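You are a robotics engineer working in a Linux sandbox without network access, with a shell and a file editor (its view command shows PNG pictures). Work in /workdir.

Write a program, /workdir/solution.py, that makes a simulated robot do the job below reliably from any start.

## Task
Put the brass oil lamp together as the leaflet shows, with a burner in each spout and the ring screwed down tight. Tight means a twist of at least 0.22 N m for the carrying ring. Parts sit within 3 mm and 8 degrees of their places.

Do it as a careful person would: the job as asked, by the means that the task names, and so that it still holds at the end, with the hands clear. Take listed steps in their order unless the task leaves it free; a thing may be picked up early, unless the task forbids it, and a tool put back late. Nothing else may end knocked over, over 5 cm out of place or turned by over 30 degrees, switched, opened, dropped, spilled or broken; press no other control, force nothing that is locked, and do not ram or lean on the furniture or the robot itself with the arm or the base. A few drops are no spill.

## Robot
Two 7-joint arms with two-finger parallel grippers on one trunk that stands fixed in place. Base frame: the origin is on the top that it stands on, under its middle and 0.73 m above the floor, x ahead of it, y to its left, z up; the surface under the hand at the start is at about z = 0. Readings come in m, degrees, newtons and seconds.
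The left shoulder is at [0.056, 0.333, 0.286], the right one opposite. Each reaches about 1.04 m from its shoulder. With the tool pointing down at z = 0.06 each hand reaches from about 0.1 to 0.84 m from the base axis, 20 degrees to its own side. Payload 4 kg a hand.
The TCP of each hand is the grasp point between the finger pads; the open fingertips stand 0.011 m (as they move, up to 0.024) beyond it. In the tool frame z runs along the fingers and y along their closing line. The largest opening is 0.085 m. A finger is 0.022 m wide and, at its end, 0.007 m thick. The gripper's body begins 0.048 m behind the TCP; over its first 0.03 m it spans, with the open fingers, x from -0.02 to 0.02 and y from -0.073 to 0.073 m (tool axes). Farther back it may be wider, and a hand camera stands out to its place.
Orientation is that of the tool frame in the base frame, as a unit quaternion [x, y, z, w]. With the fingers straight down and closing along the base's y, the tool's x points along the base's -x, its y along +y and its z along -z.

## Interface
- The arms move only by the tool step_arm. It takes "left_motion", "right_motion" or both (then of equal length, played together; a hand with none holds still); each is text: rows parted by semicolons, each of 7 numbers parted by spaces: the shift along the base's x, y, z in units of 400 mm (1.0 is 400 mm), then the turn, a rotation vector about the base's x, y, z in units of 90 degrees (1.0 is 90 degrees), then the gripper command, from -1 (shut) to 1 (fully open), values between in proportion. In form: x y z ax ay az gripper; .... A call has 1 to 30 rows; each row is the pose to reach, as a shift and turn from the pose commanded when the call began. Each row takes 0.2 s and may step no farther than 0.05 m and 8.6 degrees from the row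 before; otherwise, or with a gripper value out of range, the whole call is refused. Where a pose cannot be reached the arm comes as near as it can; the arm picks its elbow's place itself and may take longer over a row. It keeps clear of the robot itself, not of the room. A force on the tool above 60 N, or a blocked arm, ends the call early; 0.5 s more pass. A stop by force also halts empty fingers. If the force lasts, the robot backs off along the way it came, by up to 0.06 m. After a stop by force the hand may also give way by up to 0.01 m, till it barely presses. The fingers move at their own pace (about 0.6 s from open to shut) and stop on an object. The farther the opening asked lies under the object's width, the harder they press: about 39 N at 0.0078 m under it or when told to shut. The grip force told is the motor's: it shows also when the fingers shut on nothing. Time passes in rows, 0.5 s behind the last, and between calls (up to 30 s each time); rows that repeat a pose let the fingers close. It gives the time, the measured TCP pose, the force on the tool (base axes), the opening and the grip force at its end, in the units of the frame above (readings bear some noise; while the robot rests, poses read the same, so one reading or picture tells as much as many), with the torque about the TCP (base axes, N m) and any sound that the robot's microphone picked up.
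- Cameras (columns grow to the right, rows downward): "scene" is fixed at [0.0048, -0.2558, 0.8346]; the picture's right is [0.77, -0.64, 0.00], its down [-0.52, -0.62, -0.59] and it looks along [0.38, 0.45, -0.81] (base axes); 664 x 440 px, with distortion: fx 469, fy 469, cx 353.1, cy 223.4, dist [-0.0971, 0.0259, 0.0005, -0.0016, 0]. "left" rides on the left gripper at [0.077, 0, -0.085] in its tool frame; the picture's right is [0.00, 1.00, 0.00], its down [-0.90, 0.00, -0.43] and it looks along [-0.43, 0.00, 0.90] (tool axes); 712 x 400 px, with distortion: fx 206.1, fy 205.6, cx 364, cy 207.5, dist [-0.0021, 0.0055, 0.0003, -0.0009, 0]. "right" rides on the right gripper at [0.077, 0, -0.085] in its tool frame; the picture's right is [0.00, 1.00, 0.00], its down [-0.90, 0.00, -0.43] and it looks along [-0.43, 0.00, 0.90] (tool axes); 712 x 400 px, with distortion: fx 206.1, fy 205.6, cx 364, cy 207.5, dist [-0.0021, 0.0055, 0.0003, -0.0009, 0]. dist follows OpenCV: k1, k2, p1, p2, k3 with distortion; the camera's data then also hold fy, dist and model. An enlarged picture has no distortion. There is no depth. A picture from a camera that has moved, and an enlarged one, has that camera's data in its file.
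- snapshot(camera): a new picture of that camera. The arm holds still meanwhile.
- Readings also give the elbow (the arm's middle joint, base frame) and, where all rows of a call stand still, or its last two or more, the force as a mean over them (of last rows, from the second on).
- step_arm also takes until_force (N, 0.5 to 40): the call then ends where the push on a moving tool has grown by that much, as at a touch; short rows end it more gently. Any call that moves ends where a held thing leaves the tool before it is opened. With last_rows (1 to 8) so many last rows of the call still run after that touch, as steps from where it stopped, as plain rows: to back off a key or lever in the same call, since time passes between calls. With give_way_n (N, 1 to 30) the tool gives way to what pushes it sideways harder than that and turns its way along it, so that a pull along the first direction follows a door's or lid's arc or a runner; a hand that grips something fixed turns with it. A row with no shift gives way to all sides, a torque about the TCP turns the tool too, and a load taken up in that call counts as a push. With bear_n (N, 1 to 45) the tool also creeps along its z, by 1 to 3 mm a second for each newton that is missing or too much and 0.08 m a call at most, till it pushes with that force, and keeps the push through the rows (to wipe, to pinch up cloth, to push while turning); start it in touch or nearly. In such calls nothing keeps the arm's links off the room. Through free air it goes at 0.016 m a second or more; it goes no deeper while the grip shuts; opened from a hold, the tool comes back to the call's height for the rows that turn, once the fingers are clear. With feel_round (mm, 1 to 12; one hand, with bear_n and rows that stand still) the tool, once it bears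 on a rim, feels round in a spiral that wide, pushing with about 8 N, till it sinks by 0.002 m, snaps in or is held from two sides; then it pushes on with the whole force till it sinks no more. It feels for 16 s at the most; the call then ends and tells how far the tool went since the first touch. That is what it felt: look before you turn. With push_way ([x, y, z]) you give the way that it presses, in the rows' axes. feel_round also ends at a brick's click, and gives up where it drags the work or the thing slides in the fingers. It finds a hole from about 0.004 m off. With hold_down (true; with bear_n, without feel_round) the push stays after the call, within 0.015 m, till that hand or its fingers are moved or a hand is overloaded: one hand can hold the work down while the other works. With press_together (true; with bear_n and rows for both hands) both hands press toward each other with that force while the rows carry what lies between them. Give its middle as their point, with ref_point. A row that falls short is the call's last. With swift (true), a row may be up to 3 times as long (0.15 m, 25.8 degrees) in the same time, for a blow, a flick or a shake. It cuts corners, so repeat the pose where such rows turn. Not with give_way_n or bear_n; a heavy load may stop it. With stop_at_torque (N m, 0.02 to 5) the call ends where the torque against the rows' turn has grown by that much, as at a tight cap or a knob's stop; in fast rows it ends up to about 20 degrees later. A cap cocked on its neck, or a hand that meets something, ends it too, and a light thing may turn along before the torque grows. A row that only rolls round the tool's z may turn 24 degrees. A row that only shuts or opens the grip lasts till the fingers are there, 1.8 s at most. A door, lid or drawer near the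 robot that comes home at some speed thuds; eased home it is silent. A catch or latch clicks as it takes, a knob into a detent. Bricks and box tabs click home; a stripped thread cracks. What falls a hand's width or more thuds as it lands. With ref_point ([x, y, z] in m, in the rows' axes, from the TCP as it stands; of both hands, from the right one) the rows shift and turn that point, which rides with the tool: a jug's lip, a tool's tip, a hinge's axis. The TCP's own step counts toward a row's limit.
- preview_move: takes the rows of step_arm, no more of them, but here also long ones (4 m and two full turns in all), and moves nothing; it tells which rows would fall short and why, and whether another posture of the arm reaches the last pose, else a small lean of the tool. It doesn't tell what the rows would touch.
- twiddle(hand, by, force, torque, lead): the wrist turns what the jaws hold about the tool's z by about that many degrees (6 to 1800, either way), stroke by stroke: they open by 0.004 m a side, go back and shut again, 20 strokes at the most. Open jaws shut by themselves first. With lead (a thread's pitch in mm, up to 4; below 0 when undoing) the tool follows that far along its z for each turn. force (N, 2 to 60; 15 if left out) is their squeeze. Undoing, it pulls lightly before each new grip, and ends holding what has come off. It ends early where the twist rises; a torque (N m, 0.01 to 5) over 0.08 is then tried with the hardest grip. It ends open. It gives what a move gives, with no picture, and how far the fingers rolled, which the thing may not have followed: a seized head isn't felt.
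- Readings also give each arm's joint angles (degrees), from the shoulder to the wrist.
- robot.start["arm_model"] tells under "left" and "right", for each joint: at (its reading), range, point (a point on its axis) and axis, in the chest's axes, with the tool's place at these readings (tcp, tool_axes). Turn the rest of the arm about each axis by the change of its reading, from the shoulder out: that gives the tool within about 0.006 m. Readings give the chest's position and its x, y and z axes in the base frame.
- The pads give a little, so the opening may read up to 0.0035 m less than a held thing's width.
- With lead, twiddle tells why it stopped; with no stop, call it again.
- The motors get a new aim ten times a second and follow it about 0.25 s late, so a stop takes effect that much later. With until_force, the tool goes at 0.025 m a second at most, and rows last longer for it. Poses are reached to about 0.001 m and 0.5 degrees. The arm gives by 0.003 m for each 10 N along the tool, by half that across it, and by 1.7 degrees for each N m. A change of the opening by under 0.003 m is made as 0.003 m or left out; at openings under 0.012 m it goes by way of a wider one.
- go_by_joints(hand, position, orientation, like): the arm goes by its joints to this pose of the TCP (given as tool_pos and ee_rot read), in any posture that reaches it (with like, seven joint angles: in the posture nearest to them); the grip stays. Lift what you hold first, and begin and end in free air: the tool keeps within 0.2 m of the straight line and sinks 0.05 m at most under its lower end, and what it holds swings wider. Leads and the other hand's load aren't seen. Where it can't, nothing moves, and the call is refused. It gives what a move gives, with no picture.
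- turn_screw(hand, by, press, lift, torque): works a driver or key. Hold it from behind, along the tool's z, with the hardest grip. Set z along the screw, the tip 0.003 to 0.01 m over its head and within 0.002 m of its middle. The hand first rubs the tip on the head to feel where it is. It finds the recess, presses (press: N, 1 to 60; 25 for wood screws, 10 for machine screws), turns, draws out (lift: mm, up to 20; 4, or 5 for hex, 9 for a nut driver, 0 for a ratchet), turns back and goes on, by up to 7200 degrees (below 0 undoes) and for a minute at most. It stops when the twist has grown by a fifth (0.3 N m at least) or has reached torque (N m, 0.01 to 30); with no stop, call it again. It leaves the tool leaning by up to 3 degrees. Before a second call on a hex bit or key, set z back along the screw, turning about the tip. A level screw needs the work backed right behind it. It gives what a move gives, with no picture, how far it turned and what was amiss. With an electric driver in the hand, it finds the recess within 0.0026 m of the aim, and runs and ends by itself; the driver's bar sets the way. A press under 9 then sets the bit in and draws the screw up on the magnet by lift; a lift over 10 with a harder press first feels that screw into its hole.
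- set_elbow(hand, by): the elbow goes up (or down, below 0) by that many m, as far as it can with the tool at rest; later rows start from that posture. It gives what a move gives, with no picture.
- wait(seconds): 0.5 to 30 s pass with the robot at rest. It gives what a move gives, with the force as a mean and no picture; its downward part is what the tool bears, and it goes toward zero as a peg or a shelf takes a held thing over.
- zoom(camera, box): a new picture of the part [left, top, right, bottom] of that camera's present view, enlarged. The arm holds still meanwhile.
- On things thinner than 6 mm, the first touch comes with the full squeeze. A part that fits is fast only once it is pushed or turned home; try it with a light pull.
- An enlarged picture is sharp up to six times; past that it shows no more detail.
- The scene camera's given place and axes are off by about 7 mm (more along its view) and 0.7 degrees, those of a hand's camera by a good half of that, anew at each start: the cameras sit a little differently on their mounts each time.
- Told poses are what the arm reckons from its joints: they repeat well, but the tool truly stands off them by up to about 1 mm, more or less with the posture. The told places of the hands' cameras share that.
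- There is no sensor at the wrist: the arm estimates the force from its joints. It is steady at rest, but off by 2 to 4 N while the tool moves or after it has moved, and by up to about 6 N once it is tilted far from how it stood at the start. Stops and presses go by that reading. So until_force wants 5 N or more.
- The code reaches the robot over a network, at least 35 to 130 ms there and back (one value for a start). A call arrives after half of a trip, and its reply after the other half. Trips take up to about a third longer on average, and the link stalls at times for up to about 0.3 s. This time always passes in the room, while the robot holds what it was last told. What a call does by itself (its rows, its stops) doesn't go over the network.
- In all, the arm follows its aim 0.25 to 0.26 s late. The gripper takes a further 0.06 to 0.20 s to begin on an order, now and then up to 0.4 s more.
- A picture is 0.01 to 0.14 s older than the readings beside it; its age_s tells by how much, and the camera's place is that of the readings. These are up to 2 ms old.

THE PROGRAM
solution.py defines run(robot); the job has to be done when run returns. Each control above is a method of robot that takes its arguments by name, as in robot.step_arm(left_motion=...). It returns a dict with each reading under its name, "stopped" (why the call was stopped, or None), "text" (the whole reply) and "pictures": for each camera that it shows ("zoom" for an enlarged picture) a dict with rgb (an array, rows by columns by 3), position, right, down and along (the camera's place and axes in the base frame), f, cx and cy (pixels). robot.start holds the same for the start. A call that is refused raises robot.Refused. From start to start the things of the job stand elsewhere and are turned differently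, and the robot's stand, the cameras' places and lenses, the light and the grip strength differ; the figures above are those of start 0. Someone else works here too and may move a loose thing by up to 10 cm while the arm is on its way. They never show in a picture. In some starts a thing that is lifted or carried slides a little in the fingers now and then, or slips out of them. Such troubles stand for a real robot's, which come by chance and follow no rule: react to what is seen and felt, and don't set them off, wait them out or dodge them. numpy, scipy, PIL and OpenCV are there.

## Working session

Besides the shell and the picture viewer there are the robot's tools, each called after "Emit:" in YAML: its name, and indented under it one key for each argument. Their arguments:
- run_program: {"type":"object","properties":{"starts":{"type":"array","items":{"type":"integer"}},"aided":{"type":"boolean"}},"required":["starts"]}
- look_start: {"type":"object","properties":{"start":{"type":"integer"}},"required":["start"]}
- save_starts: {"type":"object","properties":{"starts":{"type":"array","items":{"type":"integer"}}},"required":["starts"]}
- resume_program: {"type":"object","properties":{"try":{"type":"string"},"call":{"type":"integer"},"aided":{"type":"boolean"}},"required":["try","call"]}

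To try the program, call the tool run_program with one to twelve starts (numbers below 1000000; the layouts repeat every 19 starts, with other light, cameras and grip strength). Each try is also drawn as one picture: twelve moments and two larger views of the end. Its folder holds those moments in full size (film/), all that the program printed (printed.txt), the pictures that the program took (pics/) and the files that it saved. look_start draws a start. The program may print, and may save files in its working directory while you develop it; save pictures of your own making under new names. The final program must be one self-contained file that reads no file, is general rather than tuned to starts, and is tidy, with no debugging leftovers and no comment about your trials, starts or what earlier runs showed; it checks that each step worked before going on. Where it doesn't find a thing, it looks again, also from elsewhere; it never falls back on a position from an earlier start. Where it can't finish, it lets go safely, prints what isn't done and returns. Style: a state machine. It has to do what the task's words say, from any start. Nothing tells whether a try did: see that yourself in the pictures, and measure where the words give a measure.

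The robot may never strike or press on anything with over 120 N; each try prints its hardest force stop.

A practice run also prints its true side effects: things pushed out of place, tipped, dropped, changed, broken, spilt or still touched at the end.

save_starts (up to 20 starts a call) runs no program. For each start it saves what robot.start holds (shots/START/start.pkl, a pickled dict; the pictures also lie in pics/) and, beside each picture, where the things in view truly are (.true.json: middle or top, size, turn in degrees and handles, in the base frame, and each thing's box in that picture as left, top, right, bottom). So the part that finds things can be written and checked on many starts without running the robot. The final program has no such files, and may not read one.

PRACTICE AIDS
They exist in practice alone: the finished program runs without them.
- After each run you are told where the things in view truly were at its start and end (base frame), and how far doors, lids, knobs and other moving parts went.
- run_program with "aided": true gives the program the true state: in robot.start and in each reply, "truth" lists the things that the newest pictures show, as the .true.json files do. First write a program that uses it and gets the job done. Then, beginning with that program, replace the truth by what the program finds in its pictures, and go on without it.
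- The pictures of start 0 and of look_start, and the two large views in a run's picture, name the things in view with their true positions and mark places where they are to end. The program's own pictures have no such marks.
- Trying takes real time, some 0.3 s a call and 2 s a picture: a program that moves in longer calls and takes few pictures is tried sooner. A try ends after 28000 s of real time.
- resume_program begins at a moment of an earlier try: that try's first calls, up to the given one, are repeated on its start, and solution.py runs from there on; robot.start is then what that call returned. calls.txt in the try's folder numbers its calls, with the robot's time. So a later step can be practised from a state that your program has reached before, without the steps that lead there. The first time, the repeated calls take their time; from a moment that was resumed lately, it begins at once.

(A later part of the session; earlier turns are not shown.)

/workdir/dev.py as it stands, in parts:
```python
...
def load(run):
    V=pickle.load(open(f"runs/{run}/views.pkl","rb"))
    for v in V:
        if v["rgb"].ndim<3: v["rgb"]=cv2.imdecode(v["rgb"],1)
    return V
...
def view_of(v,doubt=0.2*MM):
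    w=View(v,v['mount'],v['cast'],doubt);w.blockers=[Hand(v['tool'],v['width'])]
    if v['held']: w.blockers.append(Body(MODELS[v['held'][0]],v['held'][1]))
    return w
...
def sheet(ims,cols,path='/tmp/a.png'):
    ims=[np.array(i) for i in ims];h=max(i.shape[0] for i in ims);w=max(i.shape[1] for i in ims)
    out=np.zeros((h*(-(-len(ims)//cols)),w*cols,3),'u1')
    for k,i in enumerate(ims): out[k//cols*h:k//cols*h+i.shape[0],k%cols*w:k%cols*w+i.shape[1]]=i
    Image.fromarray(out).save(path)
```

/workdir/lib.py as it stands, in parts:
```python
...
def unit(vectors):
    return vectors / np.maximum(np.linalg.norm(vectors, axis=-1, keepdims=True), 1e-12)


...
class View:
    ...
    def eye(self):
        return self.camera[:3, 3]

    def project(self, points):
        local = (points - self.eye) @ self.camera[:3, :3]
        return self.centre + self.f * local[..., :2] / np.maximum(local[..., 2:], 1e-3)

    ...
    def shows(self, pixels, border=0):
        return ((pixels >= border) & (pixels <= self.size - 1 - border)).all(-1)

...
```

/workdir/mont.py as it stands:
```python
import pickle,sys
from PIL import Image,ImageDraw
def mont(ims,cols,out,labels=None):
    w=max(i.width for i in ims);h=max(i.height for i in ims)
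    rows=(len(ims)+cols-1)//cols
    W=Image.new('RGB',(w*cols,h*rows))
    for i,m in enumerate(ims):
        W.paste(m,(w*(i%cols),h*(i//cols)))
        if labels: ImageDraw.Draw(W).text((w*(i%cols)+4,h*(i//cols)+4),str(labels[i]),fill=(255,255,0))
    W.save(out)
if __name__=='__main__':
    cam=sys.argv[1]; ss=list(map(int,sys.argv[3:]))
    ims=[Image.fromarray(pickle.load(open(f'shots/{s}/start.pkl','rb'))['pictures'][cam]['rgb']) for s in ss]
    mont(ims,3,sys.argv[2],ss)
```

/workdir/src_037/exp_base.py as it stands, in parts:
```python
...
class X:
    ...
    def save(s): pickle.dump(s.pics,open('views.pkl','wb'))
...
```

```bash
cd /workdir; f() { sed 's/np.float64//g; s/  */ /g' | cut -c1-170; }; sed -n '451,500p' runs/038_start22/log.txt | grep -v "grip ring" | f; echo ------; sed -n '445,580p' runs/038_start23/log.txt | grep -v -E "on lamp|travel (left|right)" | f; ls runs/038_start22 runs/038_start22/pics | head -30
```

```text
 959.9 1050 502 plan ring False right 12.6 [ 360. -540. 0.] 0
 959.9 1050 502 == PICK
 982.3 1063 506 travel right 23 5 1.2 [ 88. 60. 24. 100. 13. 74. -155.] miss 2 None
 982.3 1063 507 refit ring 0.96 0.97 [0.47 0.06 0.42] 0.0 deg
 984.3 1065 509 refit ring 0.95 0.96 [-0.02 -0.26 -0.07] 0.0 deg
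 987.9 1068 511 at grip [-0.07 -0.38 -0.7 ] mm [-0.35 -0. 0.17] deg [-3. -2.8 -4.9]
 990.0 1070 512 shut 0.0437 36.3 [-2.7 -2.6 -4.6] [-0.07 -0.38 -0.7 ] mm [-0.21 0.01 0.25] deg
 992.5 1073 514 in hand ring 0.93 [ 0.3 -0.48 0.62] mm [ 0.79 -0.14 -0.36] deg 0.0437
 992.5 1073 514 == AIM
 992.5 1073 514 seat cost 1.3 [ 360. -540. 0.]
1002.1 1084 517 travel right 22 6 0.3 [-27. 39. 30. 108. -35. 58. -15.] miss 1 None
1002.1 1086 518 in hand ring 0.82 [0.11 0.35 0.17] mm [ 0.15 0.14 -0.12] deg 0.0437
1002.1 1086 518 == INSERT
1009.7 1094 521 lower -8.0 -> -8.4 [0.44 0.78] [ 1.1 -1.4 -1.9] [ 0.11 -0.07 0.35]
1009.7 1094 521 == RELEASE
1013.7 1097 523 == CHOOSE
1016.0 1099 524 travel right 4 0 0.3 [-29. 29. 37. 111. -41. 68. -32.] miss 1 None
1019.1 1101 526 travel right 8 0 0.2 [-20. 40. 23. 88. -23. 80. -10.] miss 1 None
1019.1 1102 527 inspect ring [(0.0), 0] [ 361.75 -536.7 32.75] 2.3
1023.3 1105 528 travel right 12 0 0.0 [ -4. 26. 10. 115. 15. 59. 35.] miss 1 None
1023.3 1106 529 inspect ring [(0.01), 0] [ 363.74 -534.81 36.78] 5.9
1023.3 1106 529 TROUBLE the ring is not where it was
1023.3 1106 529 == RECOVER
1028.4 1109 531 == SURVEY
1031.6 1110 533 travel right 4 0 0.2 [ -2. -14. -2. 98. -1. 96. -0.] miss 1 None
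1034.4 1114 538 travel right 5 0 0.1 [ 11. 10. -20. 76. 4. 95. -30.] miss 1 None
1038.6 1118 543 travel right 11 0 0.0 [-33. 8. 21. 84. -3. 88. 9.] miss 1 None
1042.4 1121 545 travel left 7 0 0.2 [-19. -15. -13. 98. -4. 97. 6.] miss 3 None
1045.3 1124 550 travel left 5 0 0.2 [ -1. 12. -35. 75. 7. 96. -34.] miss 2 None
1050.4 1129 555 travel left 12 0 0.0 [-14. 15. -20. 94. -21. 71. -89.] miss 1 None
1052.2 1131 557 jump left [-12.4 12.6 -19.2 77.4 -20.5 87.9 -95.8] [ 61.35 20.94 -20.96 65.37 28.91 102.24 72.86]
1063.3 1137 559 travel left 3 0 0.1 [ 73. 32. -19. 88. 46. 92. 47.] miss 0 None
1066.7 1140 561 travel left 9 0 0.0 [ 41. -14. -26. 120. 20. 76. 78.] miss 1 None
1066.7 1141 562 refit foot 0.93 0.90 [ 0.22 -0.09 -0.29] 0.2 deg
1066.7 1141 562 lamp [ 0.22 -0.09 -0.29] 0.0 deg
1066.7 1142 562 on lamp? font 0.94 0.99 [338. 120.8 99.77] -173
1066.7 1142 562 on lamp? burner 0.79 0.89 [272.19 112.62 123.41] -173
1066.7 1142 562 on lamp? burner 0.69 0.80 [345.74 54.79 123.64] -83
1066.7 1142 562 on lamp? burner 0.83 0.91 [403.65 128.67 123.63] 7
1066.7 1142 562 on lamp? burner 0.85 0.85 [330.24 186.37 123.28] 97
1066.7 1142 562 on lamp? dome 0.89 0.99 [337.72 121.23 145.04] -0
1066.7 1142 562 on lamp? shade holder 0.84 0.85 [338.99 121.36 185.28] 96
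1066.7 1145 562 on lamp? ring 0.09 0.09 [338.76 120.84 213.44] 87
1066.7 1145 562 found ring None None
1066.7 1145 562 == CHOOSE
1066.7 1145 562 TROUBLE no ring is to be seen
1066.7 1145 562 == RECOVER
1072.4 1148 563 == SURVEY
------
 935.5 1003 522 grip ring 19 cost 85.9 right gap [-0.78 4.23] [ 32. 1. 3. 6. 149. 305.] cover 0.42
 935.5 1004 522 grip ring 19 cost 82.1 right gap [-0.43 4.62] [ 31. 1. 4. 7. 239. 91.] cover 0.40
 935.5 1004 522 grip ring 19 cost 79.3 right gap [-0.22 4.49] [-32. 0. 4. 7. 339. 224.] cover 0.41
 935.5 1005 522 grip ring 19 cost 82.5 right gap [-0.4 4.34] [-32. 0. 4. 7. 301. 453.] cover 0.43
 935.5 1006 522 grip ring 44 cost 7.6 right gap [4.54 2.22] [ 75. 0. 3. -8. 266. 391.] cover 0.62
 935.5 1006 522 grip ring 44 cost 6.6 right gap [4.55 2.57] [ 46. 1. 3. 8. 98. 275.] cover 0.61
 935.5 1007 522 grip ring 44 cost 62.7 right gap [-1.55 1.58] [ 60. 1. 1. 4. 225. 197.] cover 0.40
 935.5 1008 522 grip ring 44 cost 64.3 right gap [-1.93 3.74] [ 62. 0. 1. -8. 248. 191.] cover 0.43
 935.5 1009 522 grip ring 19 cost 7.0 right gap [3.07 3.46] [-79. 1. 4. -2. 36. 290.] cover 0.82
 935.5 1010 522 grip ring 19 cost 6.8 right gap [3.08 3.45] [ 78. 0. 4. -3. 247. 255.] cover 0.80
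 935.5 1010 522 plan ring False right 14.8 [ 360. -540. 0.] 0
 935.5 1010 522 == PICK
 959.0 1024 527 refit ring 0.97 0.96 [-0.18 0.02 -0.05] 0.1 deg
 961.1 1026 529 refit ring 0.93 0.95 [-0.08 -0.01 0.04] 0.0 deg
 964.8 1028 531 at grip [ 0.24 -0.09 0.07] mm [0.09 0.16 0.11] deg [-0.1 2.6 1.8]
 966.2 1030 532 shut 0.0208 39.8 [-0.3 -0.7 2.5] [-0.61 0.22 0.1 ] mm [0.05 0. 0.12] deg
 968.6 1033 534 in hand ring 0.91 [ 1.43 -0.36 -0.11] mm [-0.11 -0.49 0.18] deg 0.0208
 968.6 1033 534 == AIM
 968.6 1033 534 seat cost 39.9 [ 360. -540. 0.]
 968.6 1033 534 seat cost 40.0 [ 360. -540. 0.]
 968.6 1033 534 seat cost 40.2 [ 360. -540. 0.]
 968.6 1033 534 seat cost 39.8 [ 420. -300. 0.]
 968.6 1033 534 seat cost 40.1 [ 420. -300. 0.]
 968.6 1033 534 seat cost 40.2 [ 420. -420. 0.]
 968.6 1033 534 seat cost 40.5 [ 420. -420. 0.]
 968.6 1033 534 seat cost 40.6 [ 420. -420. 0.]
 968.6 1033 534 seat cost 40.7 [ 360. -540. 0.]
 968.6 1033 534 seat cost 40.7 [ 360. -540. 0.]
 968.6 1033 534 seat cost 40.8 [ 360. -540. 0.]
 968.6 1033 534 seat cost 41.0 [ 420. -300. 0.]
 968.6 1033 534 seat cost 41.1 [ 380. -540. 0.]
 968.6 1033 534 seat cost 41.2 [ 380. -540. 0.]
 968.6 1033 534 seat cost 41.2 [ 380. -540. 0.]
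 968.6 1033 534 == SET_DOWN
 968.6 1033 534 seat cost 0.3 [ 388.21 -300. 10.88]
 980.2 1047 538 stopped: touch [ 405.28 -286.1 31.48] [-0.5 1.7 1.6] 0.0208
 984.1 1050 540 TROUBLE the ring had to be put down
 984.1 1050 540 == RECOVER
 989.1 1053 542 == SURVEY
1017.2 1080 571 refit foot 0.94 0.95 [ 0.46 0.26 -0.12] 0.1 deg
1017.2 1080 571 lamp [ 0.46 0.26 -0.12] 0.0 deg
1017.2 1085 571 found ring [ 414.65 -279.35 7.59] 98
1017.2 1085 571 == CHOOSE
1035.6 1097 576 inspect ring [(0.91)] [ 414.53 -278.75 8.37] 97.9
1035.6 1097 576 == PLAN
1035.6 1098 576 grip ring 44 cost 11.7 right gap [2.33 5.99] [ 74. 0. 4. -7. 152. 76.] cover 0.68
1035.6 1099 576 grip ring 44 cost 11.7 right gap [2.33 4.89] [-74. 1. 4. -7. 306. 86.] cover 0.69
1035.6 1099 576 grip ring 44 cost 11.7 right gap [2.34 5.66] [ 74. 0. 4. -7. 168. 248.] cover 0.68
1035.6 1100 576 grip ring 44 cost 11.7 right gap [2.4 4.91] [-74. 1. 4. -7. 333. 238.] cover 0.68
1035.6 1100 576 plan ring False right 11.7 [ 380. -540. 0.] 0
1035.6 1100 576 == PICK
1041.6 1104 579 refit ring 0.92 0.91 [-0.07 -0.02 0.25] 0.1 deg
1043.7 1106 581 refit ring 0.94 0.92 [-0.03 0. 0.09] 0.1 deg
1047.3 1108 583 at grip [ 0.57 0.16 -0.68] mm [-0.24 -0.16 -0.16] deg [0.7 0.9 1.4]
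1049.1 1110 584 shut 0.044 39.3 [0.6 0.9 1.5] [ 0.57 0.16 -0.68] mm [-0.24 -0.16 -0.16] deg
1051.5 1113 586 in hand ring 0.94 [-0.23 -0.51 0.21] mm [0.26 0.37 0.09] deg 0.044
1051.5 1113 586 == AIM
1051.5 1113 586 seat cost 2.1 [ 380. -540. 0.]
1060.4 1124 590 in hand ring 0.97 [-1.65 0.08 -0.75] mm [0.05 3.32 0.26] deg 0.044
1060.4 1124 590 == INSERT
1066.6 1130 593 lower -8.0 -> -8.8 [-0.15 -0.8 ] [-1.3 2.4 1.7] [ 0.14 -0.43 0.73]
1066.6 1130 593 == RELEASE
1070.6 1133 595 == CHOOSE
1075.8 1138 599 inspect ring [(0.02), 0] [ 380.24 -536.93 31.19] 4.3
1079.1 1141 601 inspect ring [(0.01), 0] [ 380.24 -536.93 31.19] 4.3
1079.1 1141 601 TROUBLE the ring is not where it was
1079.1 1141 601 == RECOVER
1084.0 1144 603 == SURVEY
1120.8 1176 632 refit foot 0.96 0.94 [ 0.01 -0.15 -0.45] 0.1 deg
1120.8 1176 632 lamp [ 0.01 -0.15 -0.45] 0.0 deg
1120.8 1180 632 found ring None None
1120.8 1180 632 == CHOOSE
1120.8 1180 632 TROUBLE no ring is to be seen
1120.8 1180 632 == RECOVER
1126.5 1183 633 == SURVEY
1162.1 1215 663 refit foot 0.95 0.93 [-0.42 0.01 0.45] 0.2 deg
1162.1 1215 663 lamp [-0.42 0.01 0.45] 0.0 deg
1162.1 1219 663 found ring None None
runs/038_start22:
calls.txt
film
film.png
log.txt
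marks.pkl
pics
printed.txt
solution.py
views.pkl

runs/038_start22/pics:
000_left.json
000_left.png
000_right.json
000_right.png
000_scene.json
000_scene.png
011_zoom.json
011_zoom.png
012_zoom.json
012_zoom.png
013_zoom.json
013_zoom.png
014_zoom.json
014_zoom.png
016_zoom.json
016_zoom.png
017_zoom.json
017_zoom.png
```

```bash
cd /workdir; cat dev.py; cat tr.py
```

```text
from lib import *
import pickle
from PIL import Image
from mont import mont
np.set_printoptions(precision=2,suppress=True,linewidth=170)
def load(run):
    V=pickle.load(open(f"runs/{run}/views.pkl","rb"))
    for v in V:
        if v["rgb"].ndim<3: v["rgb"]=cv2.imdecode(v["rgb"],1)
    return V
def draw(view,bodies,z=1,others=()):
    im=cv2.resize(view.rgb.astype('u1'),None,fx=z,fy=z,interpolation=cv2.INTER_CUBIC)
    for b in bodies:
        e=visible_edges(view,b,[o for o in [*bodies,*others] if o is not b])
        for p,o in zip(e[1],e[3]): cv2.circle(im,tuple(np.round(((p+0.5)*z-0.5)*16).astype(int)),12,(255,0,0) if o else (0,80,255),-1,cv2.LINE_AA,4)
    return Image.fromarray(im)
NAMES={'lamp foot':'foot','lamp font':'font','wick burner':'burner','font dome':'dome','shade holder':'shade','carrying ring':'ring'}
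def truth_of(v,key,near=None):
    c=[t for t in v['truth'] if NAMES.get(t['name'])==key]
    if near is not None: c.sort(key=lambda t:np.linalg.norm(np.array(t['centre'])-near))
    return c[0]
def guess(model,t,views,reach=4*MM,verbose=False):
    """pose from truth (centre,tilt) by trying tilt directions"""
    best=None
    for az in (range(0,360,20) if t['tilt']>3 else [0]):
      for spin in ([0] if model.folds==0 else range(0,360//model.folds,30) if t['tilt']>3 else [t['yaw']]):
        T=turn('z',az)@turn('y',t['tilt'])@turn('z',spin);T[:3,3]=np.array(t['centre'])-T[:3,:3]@model.middle
        b=Body(model,T);pts=carry(T,model.sparse);s=0
        for v in views:
            p=v.project(pts);ok=v.shows(p);p=p[ok].astype(int);s+=cv2.GaussianBlur(v.masks['brass'],(0,0),5)[p[:,1],p[:,0]].sum()
        best=(best or [])+[(s,b)]
    best.sort(key=lambda x:-x[0])
    r=[fit_pose(views,b,reach) for s,b in best[:4]]
    return max(r,key=lambda x:x[1])

def views_of(V,mounts=None,casts=None,doubt=0.2*MM):
    casts=casts or {}
    return [View(v,(mounts or {}).get(v['hand'],np.eye(4)),casts.get(v['hand'],(-0.12,0.12)),doubt) for v in V]
def calibrated(V,M):
    mounts={};casts={}
    for h in HANDS:
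        P=[v for v in V if v['hand']==h and v['name']=='pano'];C=[v for v in V if v['hand']==h and v['name']=='cal']
        if not C: continue
        casts[h]=table_hue((P or C)[0]['rgb']);t=truth_of(C[0],'foot')['centre']
        mounts[h]=fit_mount(views_of(C,None,casts),Body(M['foot'],pose((*t[:2],0))))[0]
    return mounts,casts

import lib
def sets(runs,key):
    """(views, body, others) for each closely viewed thing of this kind"""
    out=[]
    for run in runs:
        V=load(run)
        for tag in sorted({v['name'] for v in V if v['name'].endswith(M[key].name) and v['name'][0].isdigit()}):
            P=[v for v in V if v['name']==tag]
            vs=[]
            for v in P:
                w=View(v,v['mount'],v['cast'],0.4*MM);w.blockers=[Hand(v['tool'],v['width'])];vs.append(w)
            models={m.name:m for m in [*M.values(),BURNER_BOARD,PEGGED_BOARD,LEAFLET]}
            bodies=[Body(models[n],T) for n,T in V[-1]['bodies'] if n in models]
            aim=vs[-1].eye+unit(vs[-1].rays(vs[-1].size/2))*0.2
            b=min((b for b in bodies if b.model is M[key]),key=lambda b:sum(np.linalg.norm(w.project(b.middle)-w.size/2) for w in vs))
            out.append([vs,b,[o for o in bodies if o is not b],run,truth_of(V[0],key,b.middle) if any(NAMES.get(t['name'])==key for t in V[0]['truth']) else None])
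    return out
def crop(view,b,size=330,others=(),over=True):
    c=view.project(b.middle);r=b.model.radius*view.scale(b.middle)*1.15;z=size/(2*r)
    im=draw(view,[b] if over else [],z,others)
    x,y=(c+0.5)*z
    return im.crop((int(x-size/2),int(y-size/2),int(x+size/2),int(y+size/2)))
RUNS=['017_start0','017_start3','017_start4','017_start16']
def mark(run,call,state):
    blob,t,r=pickle.load(open(f'runs/{run}/marks.pkl','rb'))[call,state]
    j=restore(blob);j.cell.readings=r;j.views=[];return j
def view_of(v,doubt=0.2*MM):
    w=View(v,v['mount'],v['cast'],doubt);w.blockers=[Hand(v['tool'],v['width'])]
    if v['held']: w.blockers.append(Body(MODELS[v['held'][0]],v['held'][1]))
    return w
def bodies_of(v): return [Body(MODELS[n],T) for n,T in v['bodies'] if n in MODELS]
def sheet(ims,cols,path='/tmp/a.png'):
    ims=[np.array(i) for i in ims];h=max(i.shape[0] for i in ims);w=max(i.shape[1] for i in ims)
    out=np.zeros((h*(-(-len(ims)//cols)),w*cols,3),'u1')
    for k,i in enumerate(ims): out[k//cols*h:k//cols*h+i.shape[0],k%cols*w:k%cols*w+i.shape[1]]=i
    Image.fromarray(out).save(path)
import pickle,sys
V=pickle.load(open(f'runs/{sys.argv[1]}/views.pkl','rb'));key=sys.argv[2];t0,t1=map(float,sys.argv[3:5]);last=None
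for k,v in enumerate(V):
    if not t0<=v['time']<=t1: continue
    s=' '.join('%s/%d'%(','.join('%d'%(c*1e3) for c in t['centre']),t['tilt']) for t in v['truth'] or [] if key in t['name'] and 'board' not in t['name'])
    if s!=last: print(k,v['time'],v['name'],v['hand'][0],'held' if v['held'] else '',s)
    last=s
```

```bash
cd /workdir; cat src/m6_cell.py; python -c "
from PIL import Image
ims=[Image.open(f'runs/038_start{s}/pics/000_scene.png').convert('RGB') for s in (19,20,21,22,23,29)]
w=max(i.width for i in ims);h=max(i.height for i in ims)
o=Image.new('RGB',(w*2,h*3))
for k,i in enumerate(ims): o.paste(i,(k%2*w,k//2*h))
o.save('/tmp/a.png')"
```

```text
# ---------------------------------------------------------------- the work place

LEAFLET_ORDER = [FONT, BURNER, BURNER, BURNER, BURNER, DOME, SHADE, RING]
SEARCH_ORDER = [FONT, SHADE, DOME, RING, BURNER]
STATIONS = np.array([(0.33, 0.33), (0.39, 0.11)])
SIGHTING = leeway((3, 3, 1.5), (0.5, 0.5, 5))
SEAT_SLACK = leeway((1, 1, 1), (0.3, 0.3, 8))


class Cell:
    """The robot, and all that is known to stand on the table."""

    def __init__(self, robot):
        self.robot, self.readings = robot, dict(robot.start)
        self.arms = {hand: Arm(self, hand) for hand in HANDS}
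        self.active = None
        self.rng = np.random.default_rng(0)
        self.surveys = 0
        self.furniture = []
        self.foot = None
        self.mounted = []
        self.loose = []
        self.doubted = []

    def call(self, name, **arguments):
        self.readings.update(getattr(self.robot, name)(**arguments))
        return self.readings

    def lamp(self):
        return [self.foot, *self.mounted] if self.foot else []

    def on_lamp(self, model):
        return [body for body in self.mounted if body.model is model]

    def unmounted(self):
        return [model for k, model in enumerate(LEAFLET_ORDER) if LEAFLET_ORDER[:k].count(model) >= len(self.on_lamp(model))]

    def in_line(self, shade, degrees):
        return abs((yaw_of(shade.pose) - yaw_of(self.mounted[0].pose) + 45) % 90 - 45) < degrees

    def height_over_seat(self, part):
        return (part.pose - self.foot.pose)[2, 3] - STACK[part.model][0]

    def things(self, *without):
        return [body for body in (*self.furniture, *self.lamp(), *self.loose) if body not in without]

    def obstacles(self, *without):
        return [MAST, *PEDESTALS, *([] if self.furniture else [ANYTHING]), *self.things(*without)]

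    def round_the_lamp(self):
        """The room where the lamp might stand if someone has pushed it."""
        top = 0.276 if self.on_lamp(RING) else 0.236 if self.on_lamp(SHADE) else 0.226
        return [Body(ROOM, pose((*self.foot.pose[:2, 3], top)))] if self.foot else []

    def seats(self, model):
        """The free places on the lamp for such a part."""
        height, entry = STACK[model]
        if model is BURNER:
            spouts = [self.mounted[0].pose @ quarter @ pose((SPOUT_REACH, 0, height)) for quarter in QUARTERS]
            return [Seat(spout, entry) for spout in spouts
                    if all(apart(spout, burner.pose)[0] > 0.02 for burner in self.on_lamp(BURNER))]
        axes = self.mounted[0].pose[:3, :3] if model is SHADE else None
        return [Seat(pose(self.foot.pose[:3, 3] + UP * height, axes), entry, 4 if model is SHADE else 0)]

    def free_spots(self, part):
        """Places on the bare table with room around them, the handiest first."""
        spots = np.array([(x, y, 0.01) for x in np.arange(0.16, 0.5, 0.02) for y in np.arange(-0.56, 0.57, 0.02)])
        room, headroom = (np.min([body.distance(spots + UP * height) for body in self.obstacles(part)], axis=0) - part.model.radius
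                          for height in (0, 0.13))
        reach = np.min([np.abs(np.linalg.norm((spots - shoulder)[:, :2], axis=1) - 0.37) for shoulder in SHOULDERS.values()], axis=0)
        scores = np.minimum(room, 0.06) + 0.3 * np.minimum(headroom, 0.12) - 0.3 * reach - 0.03 * np.linalg.norm(spots - part.middle, axis=1)
        order = varied_best(scores, (spots / 0.15).round(), 0.03)
        return [spots[k] * (1, 1, 0) for k in order if room[k] > 0.015][:4]

    def table_seats(self, part, tilt):
        """Free places on the table for the part, with its axis tilted by so many degrees."""
        resting = Body(part.model, turn("y", tilt) @ turn("z", np.degrees(np.arctan2(part.pose[2, 1], -part.pose[2, 0]))))
        under = np.r_[resting.middle[:2], resting.lowest]
        return [Seat(shifted(resting.pose, spot - under)) for spot in self.free_spots(part)]

    # ---- sharing the table between the arms

    def park(self, arm):
        arm.travel(shifted(pointing(180 + 45 * arm.side), (0.3, 0.62 * arm.side, 0.38)))

    def park_both(self):
        for arm in self.arms.values():
            arm.rise(0.38)
        for arm in sorted(self.arms.values(), key=lambda arm: -abs(arm.tool[1, 3])):
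            self.park(arm)
        self.active = None

    def use(self, hand):
        """One arm works at a time; the other waits beside the table."""
        arm = self.arms[hand]
        if self.active not in (None, arm):
            self.park(self.active)
        self.active = arm
        return arm

    def use_for(self, body):
        """The arm on the body's side; in the middle, the one that is at work."""
        side = body.middle[1] + (0.07 * self.active.side if self.active else 0)
        return self.use("left" if side > 0 else "right")

    # ---- keeping track of things

    def check_surroundings(self, arm, goal):
        """Before a hand goes down: the lamp must still be in place, and so must the parts that an empty hand will be among."""
        low = arm.held is None and clearance(goal[None], arm.balls(), [], 1)[0] < 0.1
        near = [body for body in self.loose if low and np.linalg.norm((body.middle - goal[:3, 3])[:2]) < 0.2]
        glance = arm.glance()
        for body in self.lamp()[:2] + near:
            others = self.obstacles(body)
            if body not in self.doubted and brass_share([glance], body, others) < 0.55:
                share = brass_share([arm.look(body.middle, body.model.radius + 0.03)], body, others, 4 * MM)
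                log("   doubt", body.model.name, "%.2f" % share)
                if share < 0.45:
                    self.doubted.append(body)
                    raise Trouble(f"the {body.model.name} has been moved")

    def refit(self, body, views, slack, frame=None):
        """How the body has to be moved to match the views, of which the last is new."""
        others = self.things(body)
        views = [view for view in views if visible_edges(view, body, others)[3].sum() > 30] or views
        seen, agrees = fit_pose(views[-1:], body, 3 * MM, np.minimum(slack, leeway(2, 3)), others, frame)
        if agrees < LOST:
            log("   lost", body.model.name, agrees)
            raise Trouble(f"the {body.model.name} is not where it was")
        new, both = fit_pose(views, seen, 2 * MM, slack, others, frame)
        log("   refit", body.model.name, "%.2f %.2f" % (agrees, both), (new.middle - body.middle) * 1e3, "%.1f deg" % apart(new.pose, body.pose)[1])
        return new.pose @ inverse(body.pose)

    def follow_part(self, part, views):
        change = self.refit(part, views, LOOSE)
        if not part.model.folds:
            axes = least_turn(part.pose[:3, 2], change[:3, :3] @ part.pose[:3, 2])
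            change = pose(carry(change, part.middle), axes) @ pose(-part.middle)
        part.pose = change @ part.pose

    def follow_lamp(self, body, views, spot, slack=SIGHTING):
        """Shifts and turns the lamp so that this body of it matches the views best at the spot; gives that change."""
        change = self.refit(body, views, slack, pose(spot))
        change = pose(carry(change, spot)) @ turn("z", yaw_of(change) * bool(body.model.folds)) @ pose(-spot)
        log("      lamp", (carry(change, spot) - spot) * 1e3, "%.1f deg" % yaw_of(change))
        for moved in self.lamp():
            moved.pose = change @ moved.pose
        return change

    def close_views(self, arm, body, count, earlier=()):
        views = list(earlier)
        for _ in range(count):
            views.append(arm.look_anew(body, views))
        return views

    def inspect(self, part):
        """Measures a loose part closely from several sides, and gives the views."""
        arm, views = self.use_for(part), []
        others = self.things(part)
        for count, enough in ((2, SURE), (1, FAIR)):
            views = self.close_views(arm, part, count, views)
            fits = [fit_pose(views, part, 4 * MM, others=others)]
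            if fits[0][1] < SURE:
                brass = [body for body in others if body.model.stuff == "brass"]
                fits.append(best_match(part.model, Evidence(views, "brass", brass), others, self.rng, around(part, 0.05)))
            body, agrees = max(fits, key=lambda fit: fit[1])
            log("inspect", part.model.name, [round(f[1], 2) for f in fits], body and (body.middle * 1e3), body and round(tilt_of(body.pose), 1))
            if agrees > 0.45:
                part.pose = body.pose
            if agrees > enough:
                return views
        self.loose.remove(part)
        raise Trouble(f"the {part.model.name} is not where it was")

    def calibrate(self, arm):
        """Looks at the foot from all round, which tells how the hand's camera sits."""
        views = self.close_views(arm, self.foot, 6)
        for view in views:
            view.doubt = 0.2 * MM
        foot, agrees = fit_pose(views, self.foot, 12 * MM, ON_TABLE, self.mounted, sway=leeway(6, 0.5))
        log("calibrate", arm.hand, fmt(views[0].mount), foot.pose[:3, 3] * 1e3, agrees)
        if agrees < SURE:
            raise Trouble("the foot is not where it was")
        arm.mount, arm.calibrated, self.foot.pose = views[0].mount, True, foot.pose
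        arm.learn_bias(views)
        log("bias", arm.bias * 1e3)

    def find_foot(self, views):
        if self.foot:
            foot, agrees = fit_pose(views, self.foot, 3 * MM, others=self.mounted)
            if agrees > FAIR:
                return
        foot = find(FOOT, views, [], self.rng)
        if foot is None:
            raise Trouble("the foot is not to be seen")
        for body in self.mounted:
            body.pose = shifted(body.pose, (foot.pose - self.foot.pose)[:3, 3])
        self.foot = foot

    def find_lamp(self, arm):
        """A short search for the lamp alone, by a hand that holds a part."""
        views, spot = [], self.foot.pose[:2, 3]
        for side in (arm.side, -arm.side):
            arm.travel(shifted(pointing(180), (*spot + (-0.03, 0.08 * side), HIGH - 0.03)))
            views.append(arm.panorama())
        self.find_foot(views)
        for font in self.on_lamp(FONT):
            guesses = [Body(FONT, font.pose @ turn("z", spin)) for spin in sorted(range(-40, 41, 10), key=abs)]
            seen = best_fit(views, guesses, 4 * MM, SEAT_SLACK, [self.foot], enough=0.75)[0]
            change = font.pose @ turn("z", yaw_of(seen.pose) - yaw_of(font.pose)) @ inverse(font.pose)
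            for body in self.mounted:
                body.pose = change @ body.pose

    def find_furniture(self, views):
        if self.furniture and all(fit_pose(views, body, 3 * MM, others=self.things(body))[1] > 0.5 for body in self.furniture):
            return
        found = []
        for model in (LEAFLET, BURNER_BOARD, PEGGED_BOARD):
            body = find(model, views, found + (self.lamp() if model is LEAFLET else []), self.rng)
            if body is None:
                raise Trouble(f"the {model.name} is not to be seen")
            found.append(body)
        facing = [board.pose @ turn("z", 0 if board.pose[:3, 0] @ found[0].pose[:3, 0] > 0 else 180) for board in found[1:]]
        facing.sort(key=lambda frame: frame[:3, 3] @ found[0].pose[:3, 1])
        self.furniture = [found[0], Body(BURNER_BOARD, facing[0]), Body(PEGGED_BOARD, facing[1])]

    def find_loose(self, views):
        """Keeps the loose parts that are still in place and searches for the rest."""
        fits = [fit_pose(views, body, 2 * MM, leeway(2, 3), self.things(body)) for body in self.loose]
        self.loose = [body for body, (_, agrees) in zip(self.loose, fits) if agrees > 0.7]
        for model in SEARCH_ORDER:
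            for _ in range(self.unmounted().count(model) - sum(body.model is model for body in self.loose)):
                body = find(model, views, [self.furniture[0], *self.lamp(), *self.loose], self.rng)
                log("found", model.name, body and (body.middle * 1e3), body and round(tilt_of(body.pose)))
                self.loose += [body] if body else []

    def read_lamp(self, arm):
        """Sees which parts sit on the foot, in the leaflet's order."""
        before, views = self.mounted, self.close_views(arm, self.foot, 3)
        self.follow_lamp(self.foot, views, self.foot.middle)
        self.mounted = []
        for model in dict.fromkeys(LEAFLET_ORDER):
            known = [body for body in before if body.model is model]
            for seat in self.seats(model):
                others = self.lamp() + [body for body in before if body.model is not model and body.model in self.unmounted()]
                spins = np.arange(0, 360 / model.folds, 12) if model.folds else [0]
                rises = (0, 4 * MM) if model is RING else [0]
                guesses = [Body(model, shifted(seat.pose, UP * rise) @ turn("z", spin)) for rise in rises for spin in spins]
                body, agrees = best_fit(views, (known if model.folds else []) + guesses, 4 * MM, SEAT_SLACK, others, enough=0.75)
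                log("   on lamp?", model.name, "%.2f %.2f" % (agrees, brass_share(views, body, others)), body.pose[:3, 3] * 1e3, "%.0f" % yaw_of(body.pose))
                if np.nanmean([agrees, brass_share(views, body, others)]) > 0.65:
                    self.mounted.append(body)
            if model is not BURNER and not self.on_lamp(model):
                break
        for shade in self.on_lamp(SHADE):
            if not self.on_lamp(RING) and not self.in_line(shade, 4):
                self.mounted.remove(shade)
                self.loose.append(shade)

    def survey(self, lamp_changed):
        """Looks over the whole table with both hands, each time from somewhat other places."""
        stations = STATIONS + self.rng.uniform(-1, 1, STATIONS.shape) * min(0.03 * self.surveys, 0.07)
        self.surveys += 1
        views = []
        for arm in sorted(self.arms.values(), key=lambda arm: arm is not self.active):
            self.use(arm.hand).rise()
            own = []
            for x, y in stations:
                arm.travel(shifted(pointing(180), (x, y * arm.side, HIGH)))
                own.append(arm.panorama())
            views += own
            self.find_foot(views)
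            if not arm.calibrated:
                self.calibrate(arm)
                for view in own:
                    view.remount(arm.mount)
        self.find_furniture(views)
        if lamp_changed:
            self.read_lamp(self.active)
        self.find_loose(views)
```

View /tmp/a.png

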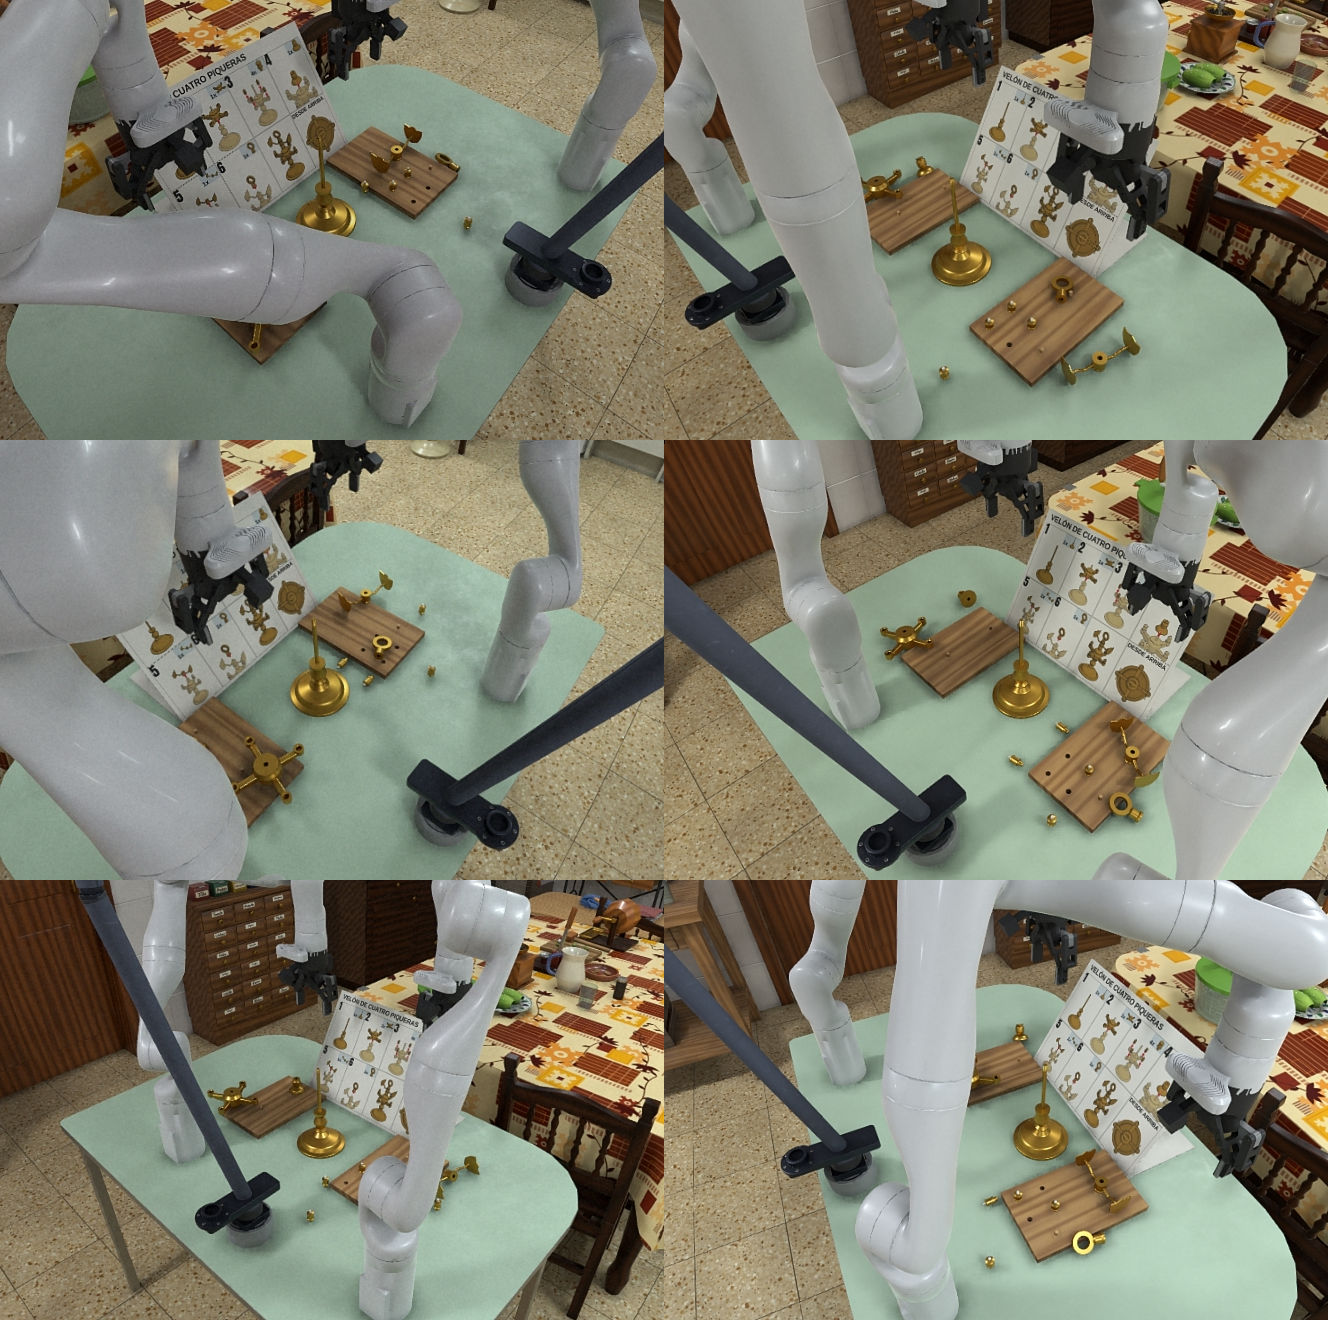

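```bash
cd /workdir; export PYTHONPATH=$PYTHONPATH:/workdir; cat > /tmp/tbl.py <<'E'
from dev import *
import sys
def topdown(run, names=('SURVEY',), t1=200):
    V=[v for v in load(run) if v['name'] in names and v['time']<t1 and v['rgb'].shape[1]>700]
    xs=np.arange(0.85,-0.2,-0.003); ys=np.arange(0.85,-0.85,-0.003)
    P=np.stack([*np.meshgrid(xs,ys,indexing='ij'),np.zeros((len(xs),len(ys)))],-1).reshape(-1,3)
    best=np.zeros(len(P)); out=np.zeros((len(P),3),'u1')
    for v in V:
        w=view_of(v); p=w.project(P); ok=w.shows(p)
        d=unit(P-w.eye); s=-d[:,2]*ok*(w.eye[2]>0.36)
        m=s>best; best[m]=s[m]; q=p[m].astype(int); out[m]=w.rgb[q[:,1],q[:,0]]
    im=out.reshape(len(xs),len(ys),3).copy()
    for x in np.arange(-0.1,0.8,0.1):
        for y in np.arange(-0.8,0.81,0.1): cv2.circle(im,(int((0.85-y)/0.003),int((0.85-x)/0.003)),2 if abs(y)>0.01 else 3,(255,0,0),-1)
    return im
sheet([topdown(r) for r in sys.argv[1:]],2)
E
python /tmp/tbl.py 038_start19 038_start20 038_start21 038_start22 038_start23 038_start29
```

```text
Traceback (most recent call last):
  File "/tmp/tbl.py", line 16, in <module>
    sheet([topdown(r) for r in sys.argv[1:]],2)
           ~~~~~~~^^^
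  File "/tmp/tbl.py", line 9, in topdown
    w=view_of(v); p=w.project(P); ok=w.shows(p)
  File "/workdir/dev.py", line 75, in view_of
    w=View(v,v['mount'],v['cast'],doubt);w.blockers=[Hand(v['tool'],v['width'])]
  File "/workdir/lib.py", line 385, in __init__
    self.masks = stuff_masks(self.rgb, cast)
                 ~~~~~~~~~~~^^^^^^^^^^^^^^^^
  File "/workdir/lib.py", line 372, in stuff_masks
    red, yellow = (hue - table for hue, table in zip(hues(rgb), cast))
                                                 ~~~^^^^^^^^^^^^^^^^^
TypeError: 'NoneType' object is not iterable
```

View /tmp/a.png

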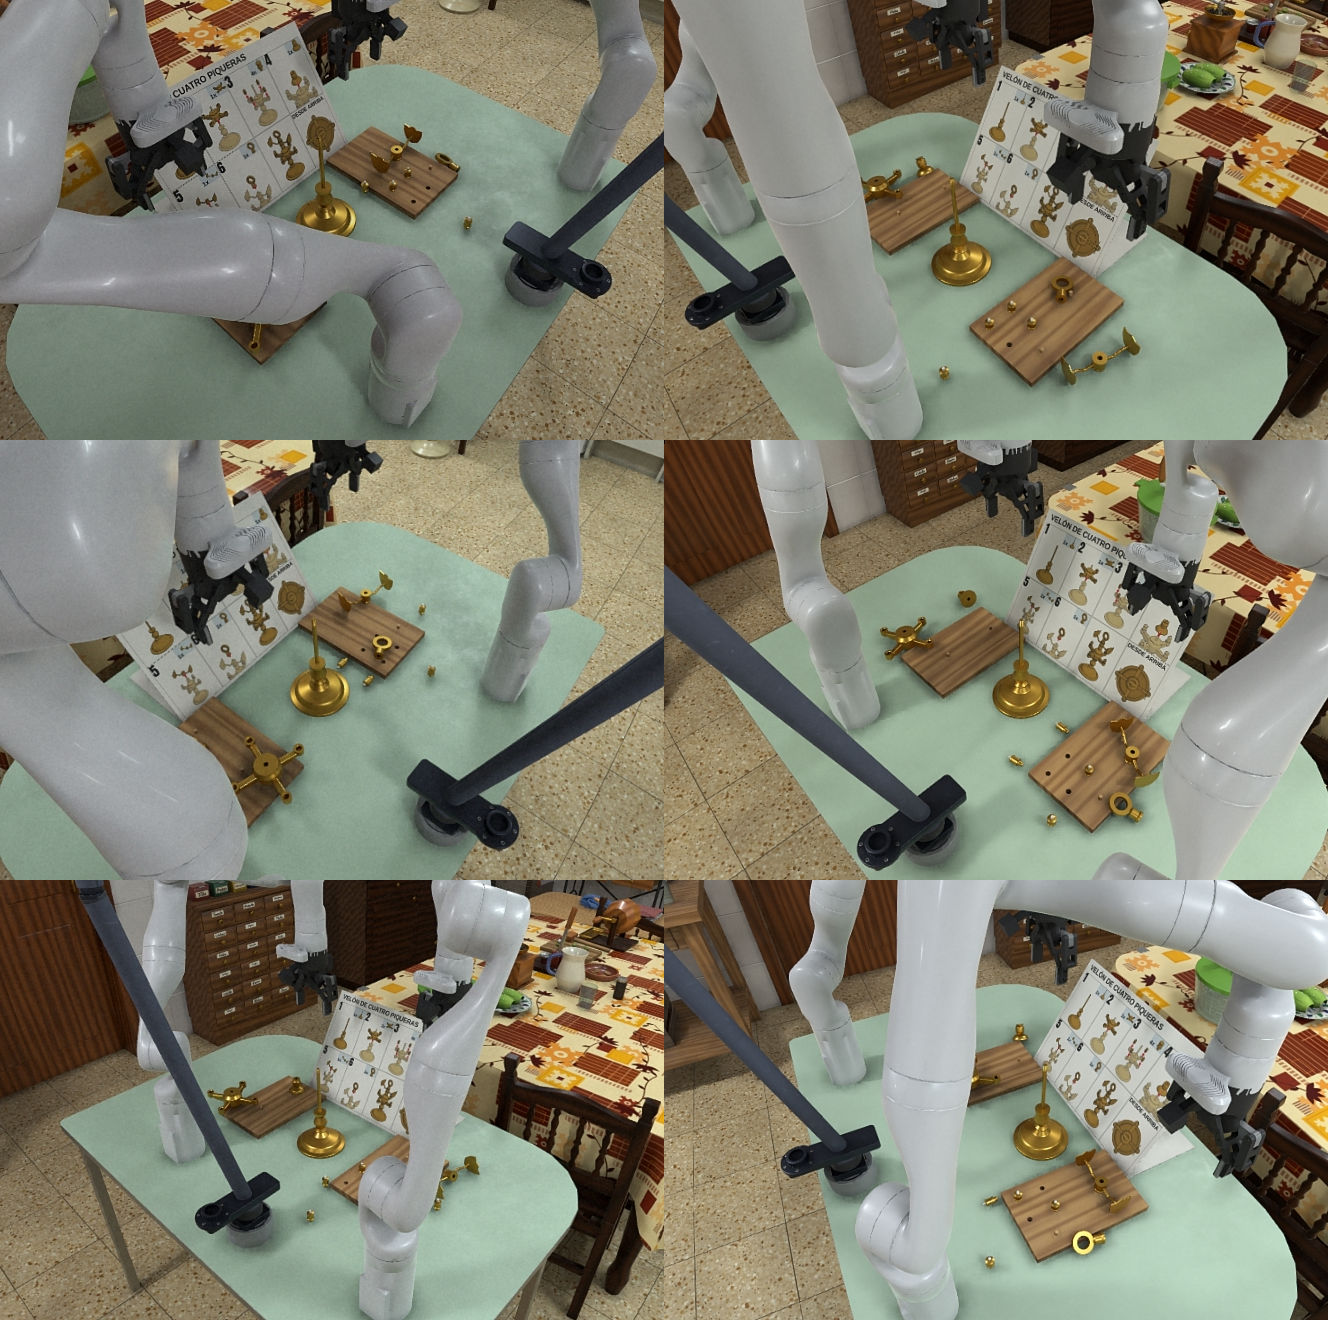

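```bash
cd /workdir; export PYTHONPATH=$PYTHONPATH:/workdir; sed -i "s/w=View(v,v\['mount'\],v\['cast'\],doubt)/w=View(v,v['mount'],v['cast'] if v['cast'] is not None else table_hue(v['rgb']),doubt)/" dev.py; python /tmp/tbl.py 038_start19 038_start20 038_start21 038_start22 038_start23 038_start29 && echo ok; sed -n 1,130p src/m3_vision.py
```

```text
ok


# ---------------------------------------------------------------- pictures

def ramp(values, low, high):
    return np.clip((values - low) / (high - low), 0, 1)


def hues(rgb):
    """Red against green, and green against blue, as logarithms."""
    r, g, b = np.moveaxis(np.log(cv2.GaussianBlur(rgb.astype(np.float32), (0, 0), 0.8) + 6), -1, 0)
    return r - g, g - b


def table_hue(rgb):
    """The table is the greenest thing in sight: its hue tells the camera's colour cast."""
    red, yellow = hues(rgb)
    green = red < np.percentile(red, 12) + 0.04
    return float(np.median(red[green])), float(np.median(yellow[green]))


def stuff_masks(rgb, cast):
    """How much each pixel looks like brass, wood and paper, 0 to 1."""
    red, yellow = (hue - table for hue, table in zip(hues(rgb), cast))
    gold = yellow - 0.55 * red
    glint = np.maximum(ramp(rgb[..., 0], 225, 248) * ramp(yellow, 0.0, 0.08) * ramp(red, 0.05, 0.1),
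                       ramp(rgb[..., :2].min(-1), 238, 250))
    return dict(brass=np.maximum(ramp(gold, 0.2, 0.42) * ramp(red, 0.02, 0.1), glint),
                wood=ramp(red, 0.25, 0.35), paper=ramp(gold, -0.04, -0.1))


class View:
    """An enlarged picture with the pose of its camera.  doubt: how far that pose may be off, against other views."""

    def __init__(self, picture, mount, cast, doubt=0.2 * MM):
        self.rgb = picture["rgb"].astype(np.float32)
        self.masks = stuff_masks(self.rgb, cast)
        self.f, self.centre = picture["f"], np.array([picture["cx"], picture["cy"]])
        self.size = np.array(self.rgb.shape[1::-1])
        axes = np.array([picture[k] for k in ("right", "down", "along")]).T
        self.told = pose(picture["position"], Rotation.from_matrix(axes).as_matrix())
        self.doubt = doubt
        self.tool, self.blockers = None, []
        self.remount(mount)

    def remount(self, mount):
        self.mount, self.camera = mount, self.told @ mount

    @property
    def eye(self):
        return self.camera[:3, 3]

    def project(self, points):
        local = (points - self.eye) @ self.camera[:3, :3]
        return self.centre + self.f * local[..., :2] / np.maximum(local[..., 2:], 1e-3)

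    def rays(self, pixels):
        flat = (np.asarray(pixels, float) - self.centre) / self.f
        return np.insert(flat, 2, 1, axis=-1) @ self.camera[:3, :3].T

    def shows(self, pixels, border=0):
        return ((pixels >= border) & (pixels <= self.size - 1 - border)).all(-1)

    def scale(self, point):
        """Pixels per m at that point."""
        return self.f / max((point - self.eye) @ self.camera[:3, 2], 1e-3)


def visible_edges(view, body, others=(), creases=True, spacing=4.0):
    """The body's edges as the view shows them: points, pixels, outward normals, is-outline."""
    points, tangents, first, second = np.moveaxis(body.model.edges, 1, 0)
    eye = carry(inverse(body.pose), view.eye)
    sight = eye - points
    front1, front2 = np.einsum("ij,ij->i", first, sight) > 0, np.einsum("ij,ij->i", second, sight) > 0
    outline = front1 != front2
    sharp = front1 & front2 & (np.einsum("ij,ij->i", first, second) < 0.3) & creases
    keep = np.flatnonzero(outline | sharp)
    world = carry(body.pose, points[keep])
    pixels = view.project(world)
    inside = view.shows(pixels, 3)
    keep, world, pixels = keep[inside], world[inside], pixels[inside]
    if len(keep):
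        free = ~body.model.hides(points[keep], eye)
        keep, world, pixels = keep[free], world[free], pixels[free]
        few = thinned(pixels, spacing)
        for other in [*others, *view.blockers]:
            few = few[~other.hides(world[few], view.eye)]
        keep, world, pixels = keep[few], world[few], pixels[few]
    axes = body.pose[:3, :3].T
    along = view.project(world + tangents[keep] @ axes * 1e-4) - pixels
    normals = unit(along[:, ::-1] * [1, -1])
    outward = view.project(world + (first[keep] + second[keep]) @ axes * 1e-4) - pixels
    normals *= np.where(np.einsum("ij,ij->i", normals, outward) < 0, -1, 1)[:, None]
    return world, pixels, normals, outline[keep], keep


@dataclass
class Matches:
    """For each edge point: how its pixel moves with the body, and the edges that the picture offers."""
    slopes: np.ndarray
    offsets: np.ndarray
    scores: np.ndarray
    outline: np.ndarray
    scale: float


def match_edges(view, body, reach, others=()):
    """Searches along the normals of the predicted edges, reach m to either side."""
    scale = view.scale(body.middle)
    creases = reach * scale < 12 or reach < 1.5 * MM
    world, pixels, normals, outline, keep = visible_edges(view, body, others, creases)
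    if len(world) < 4:
        return Matches(np.zeros((0, 6)), np.zeros((0, 4)), np.zeros((0, 4)), np.zeros(0, bool), scale)
    span = int(np.clip(reach * scale, 3, 90)) + 4
    steps = np.arange(-span, span + 0.25, 0.5)
    lines = pixels[:, None] + steps[:, None] * normals[:, None]
    aside = (normals[:, ::-1] * [1, -1])[:, None]

    def sample(image):
        return np.mean([cv2.remap(image, (lines + k * aside).astype(np.float32), None, cv2.INTER_LINEAR,
                                  borderMode=cv2.BORDER_REPLICATE) for k in (-1.2, 0, 1.2)], axis=0)

    colour, stuff = sample(view.rgb), sample(view.masks[body.model.stuff])
    change = np.linalg.norm(ndimage.gaussian_filter1d(colour, 1.6, axis=1, order=1), axis=2)
    level = ndimage.uniform_filter1d(colour.mean(2), 9, axis=1) + 30
    peak = np.zeros(change.shape, bool)
    peak[:, 8:-8] = ((change >= np.roll(change, 1, 1)) & (change > np.roll(change, -1, 1)))[:, 8:-8]
    stuff = ndimage.uniform_filter1d(stuff, 5, axis=1)
    inner, outer = np.roll(stuff, 5, 1), np.roll(stuff, -5, 1)
    kind = 0.25 * np.maximum(inner, outer) * creases + outline[:, None] * np.maximum(inner - outer, 0)
```

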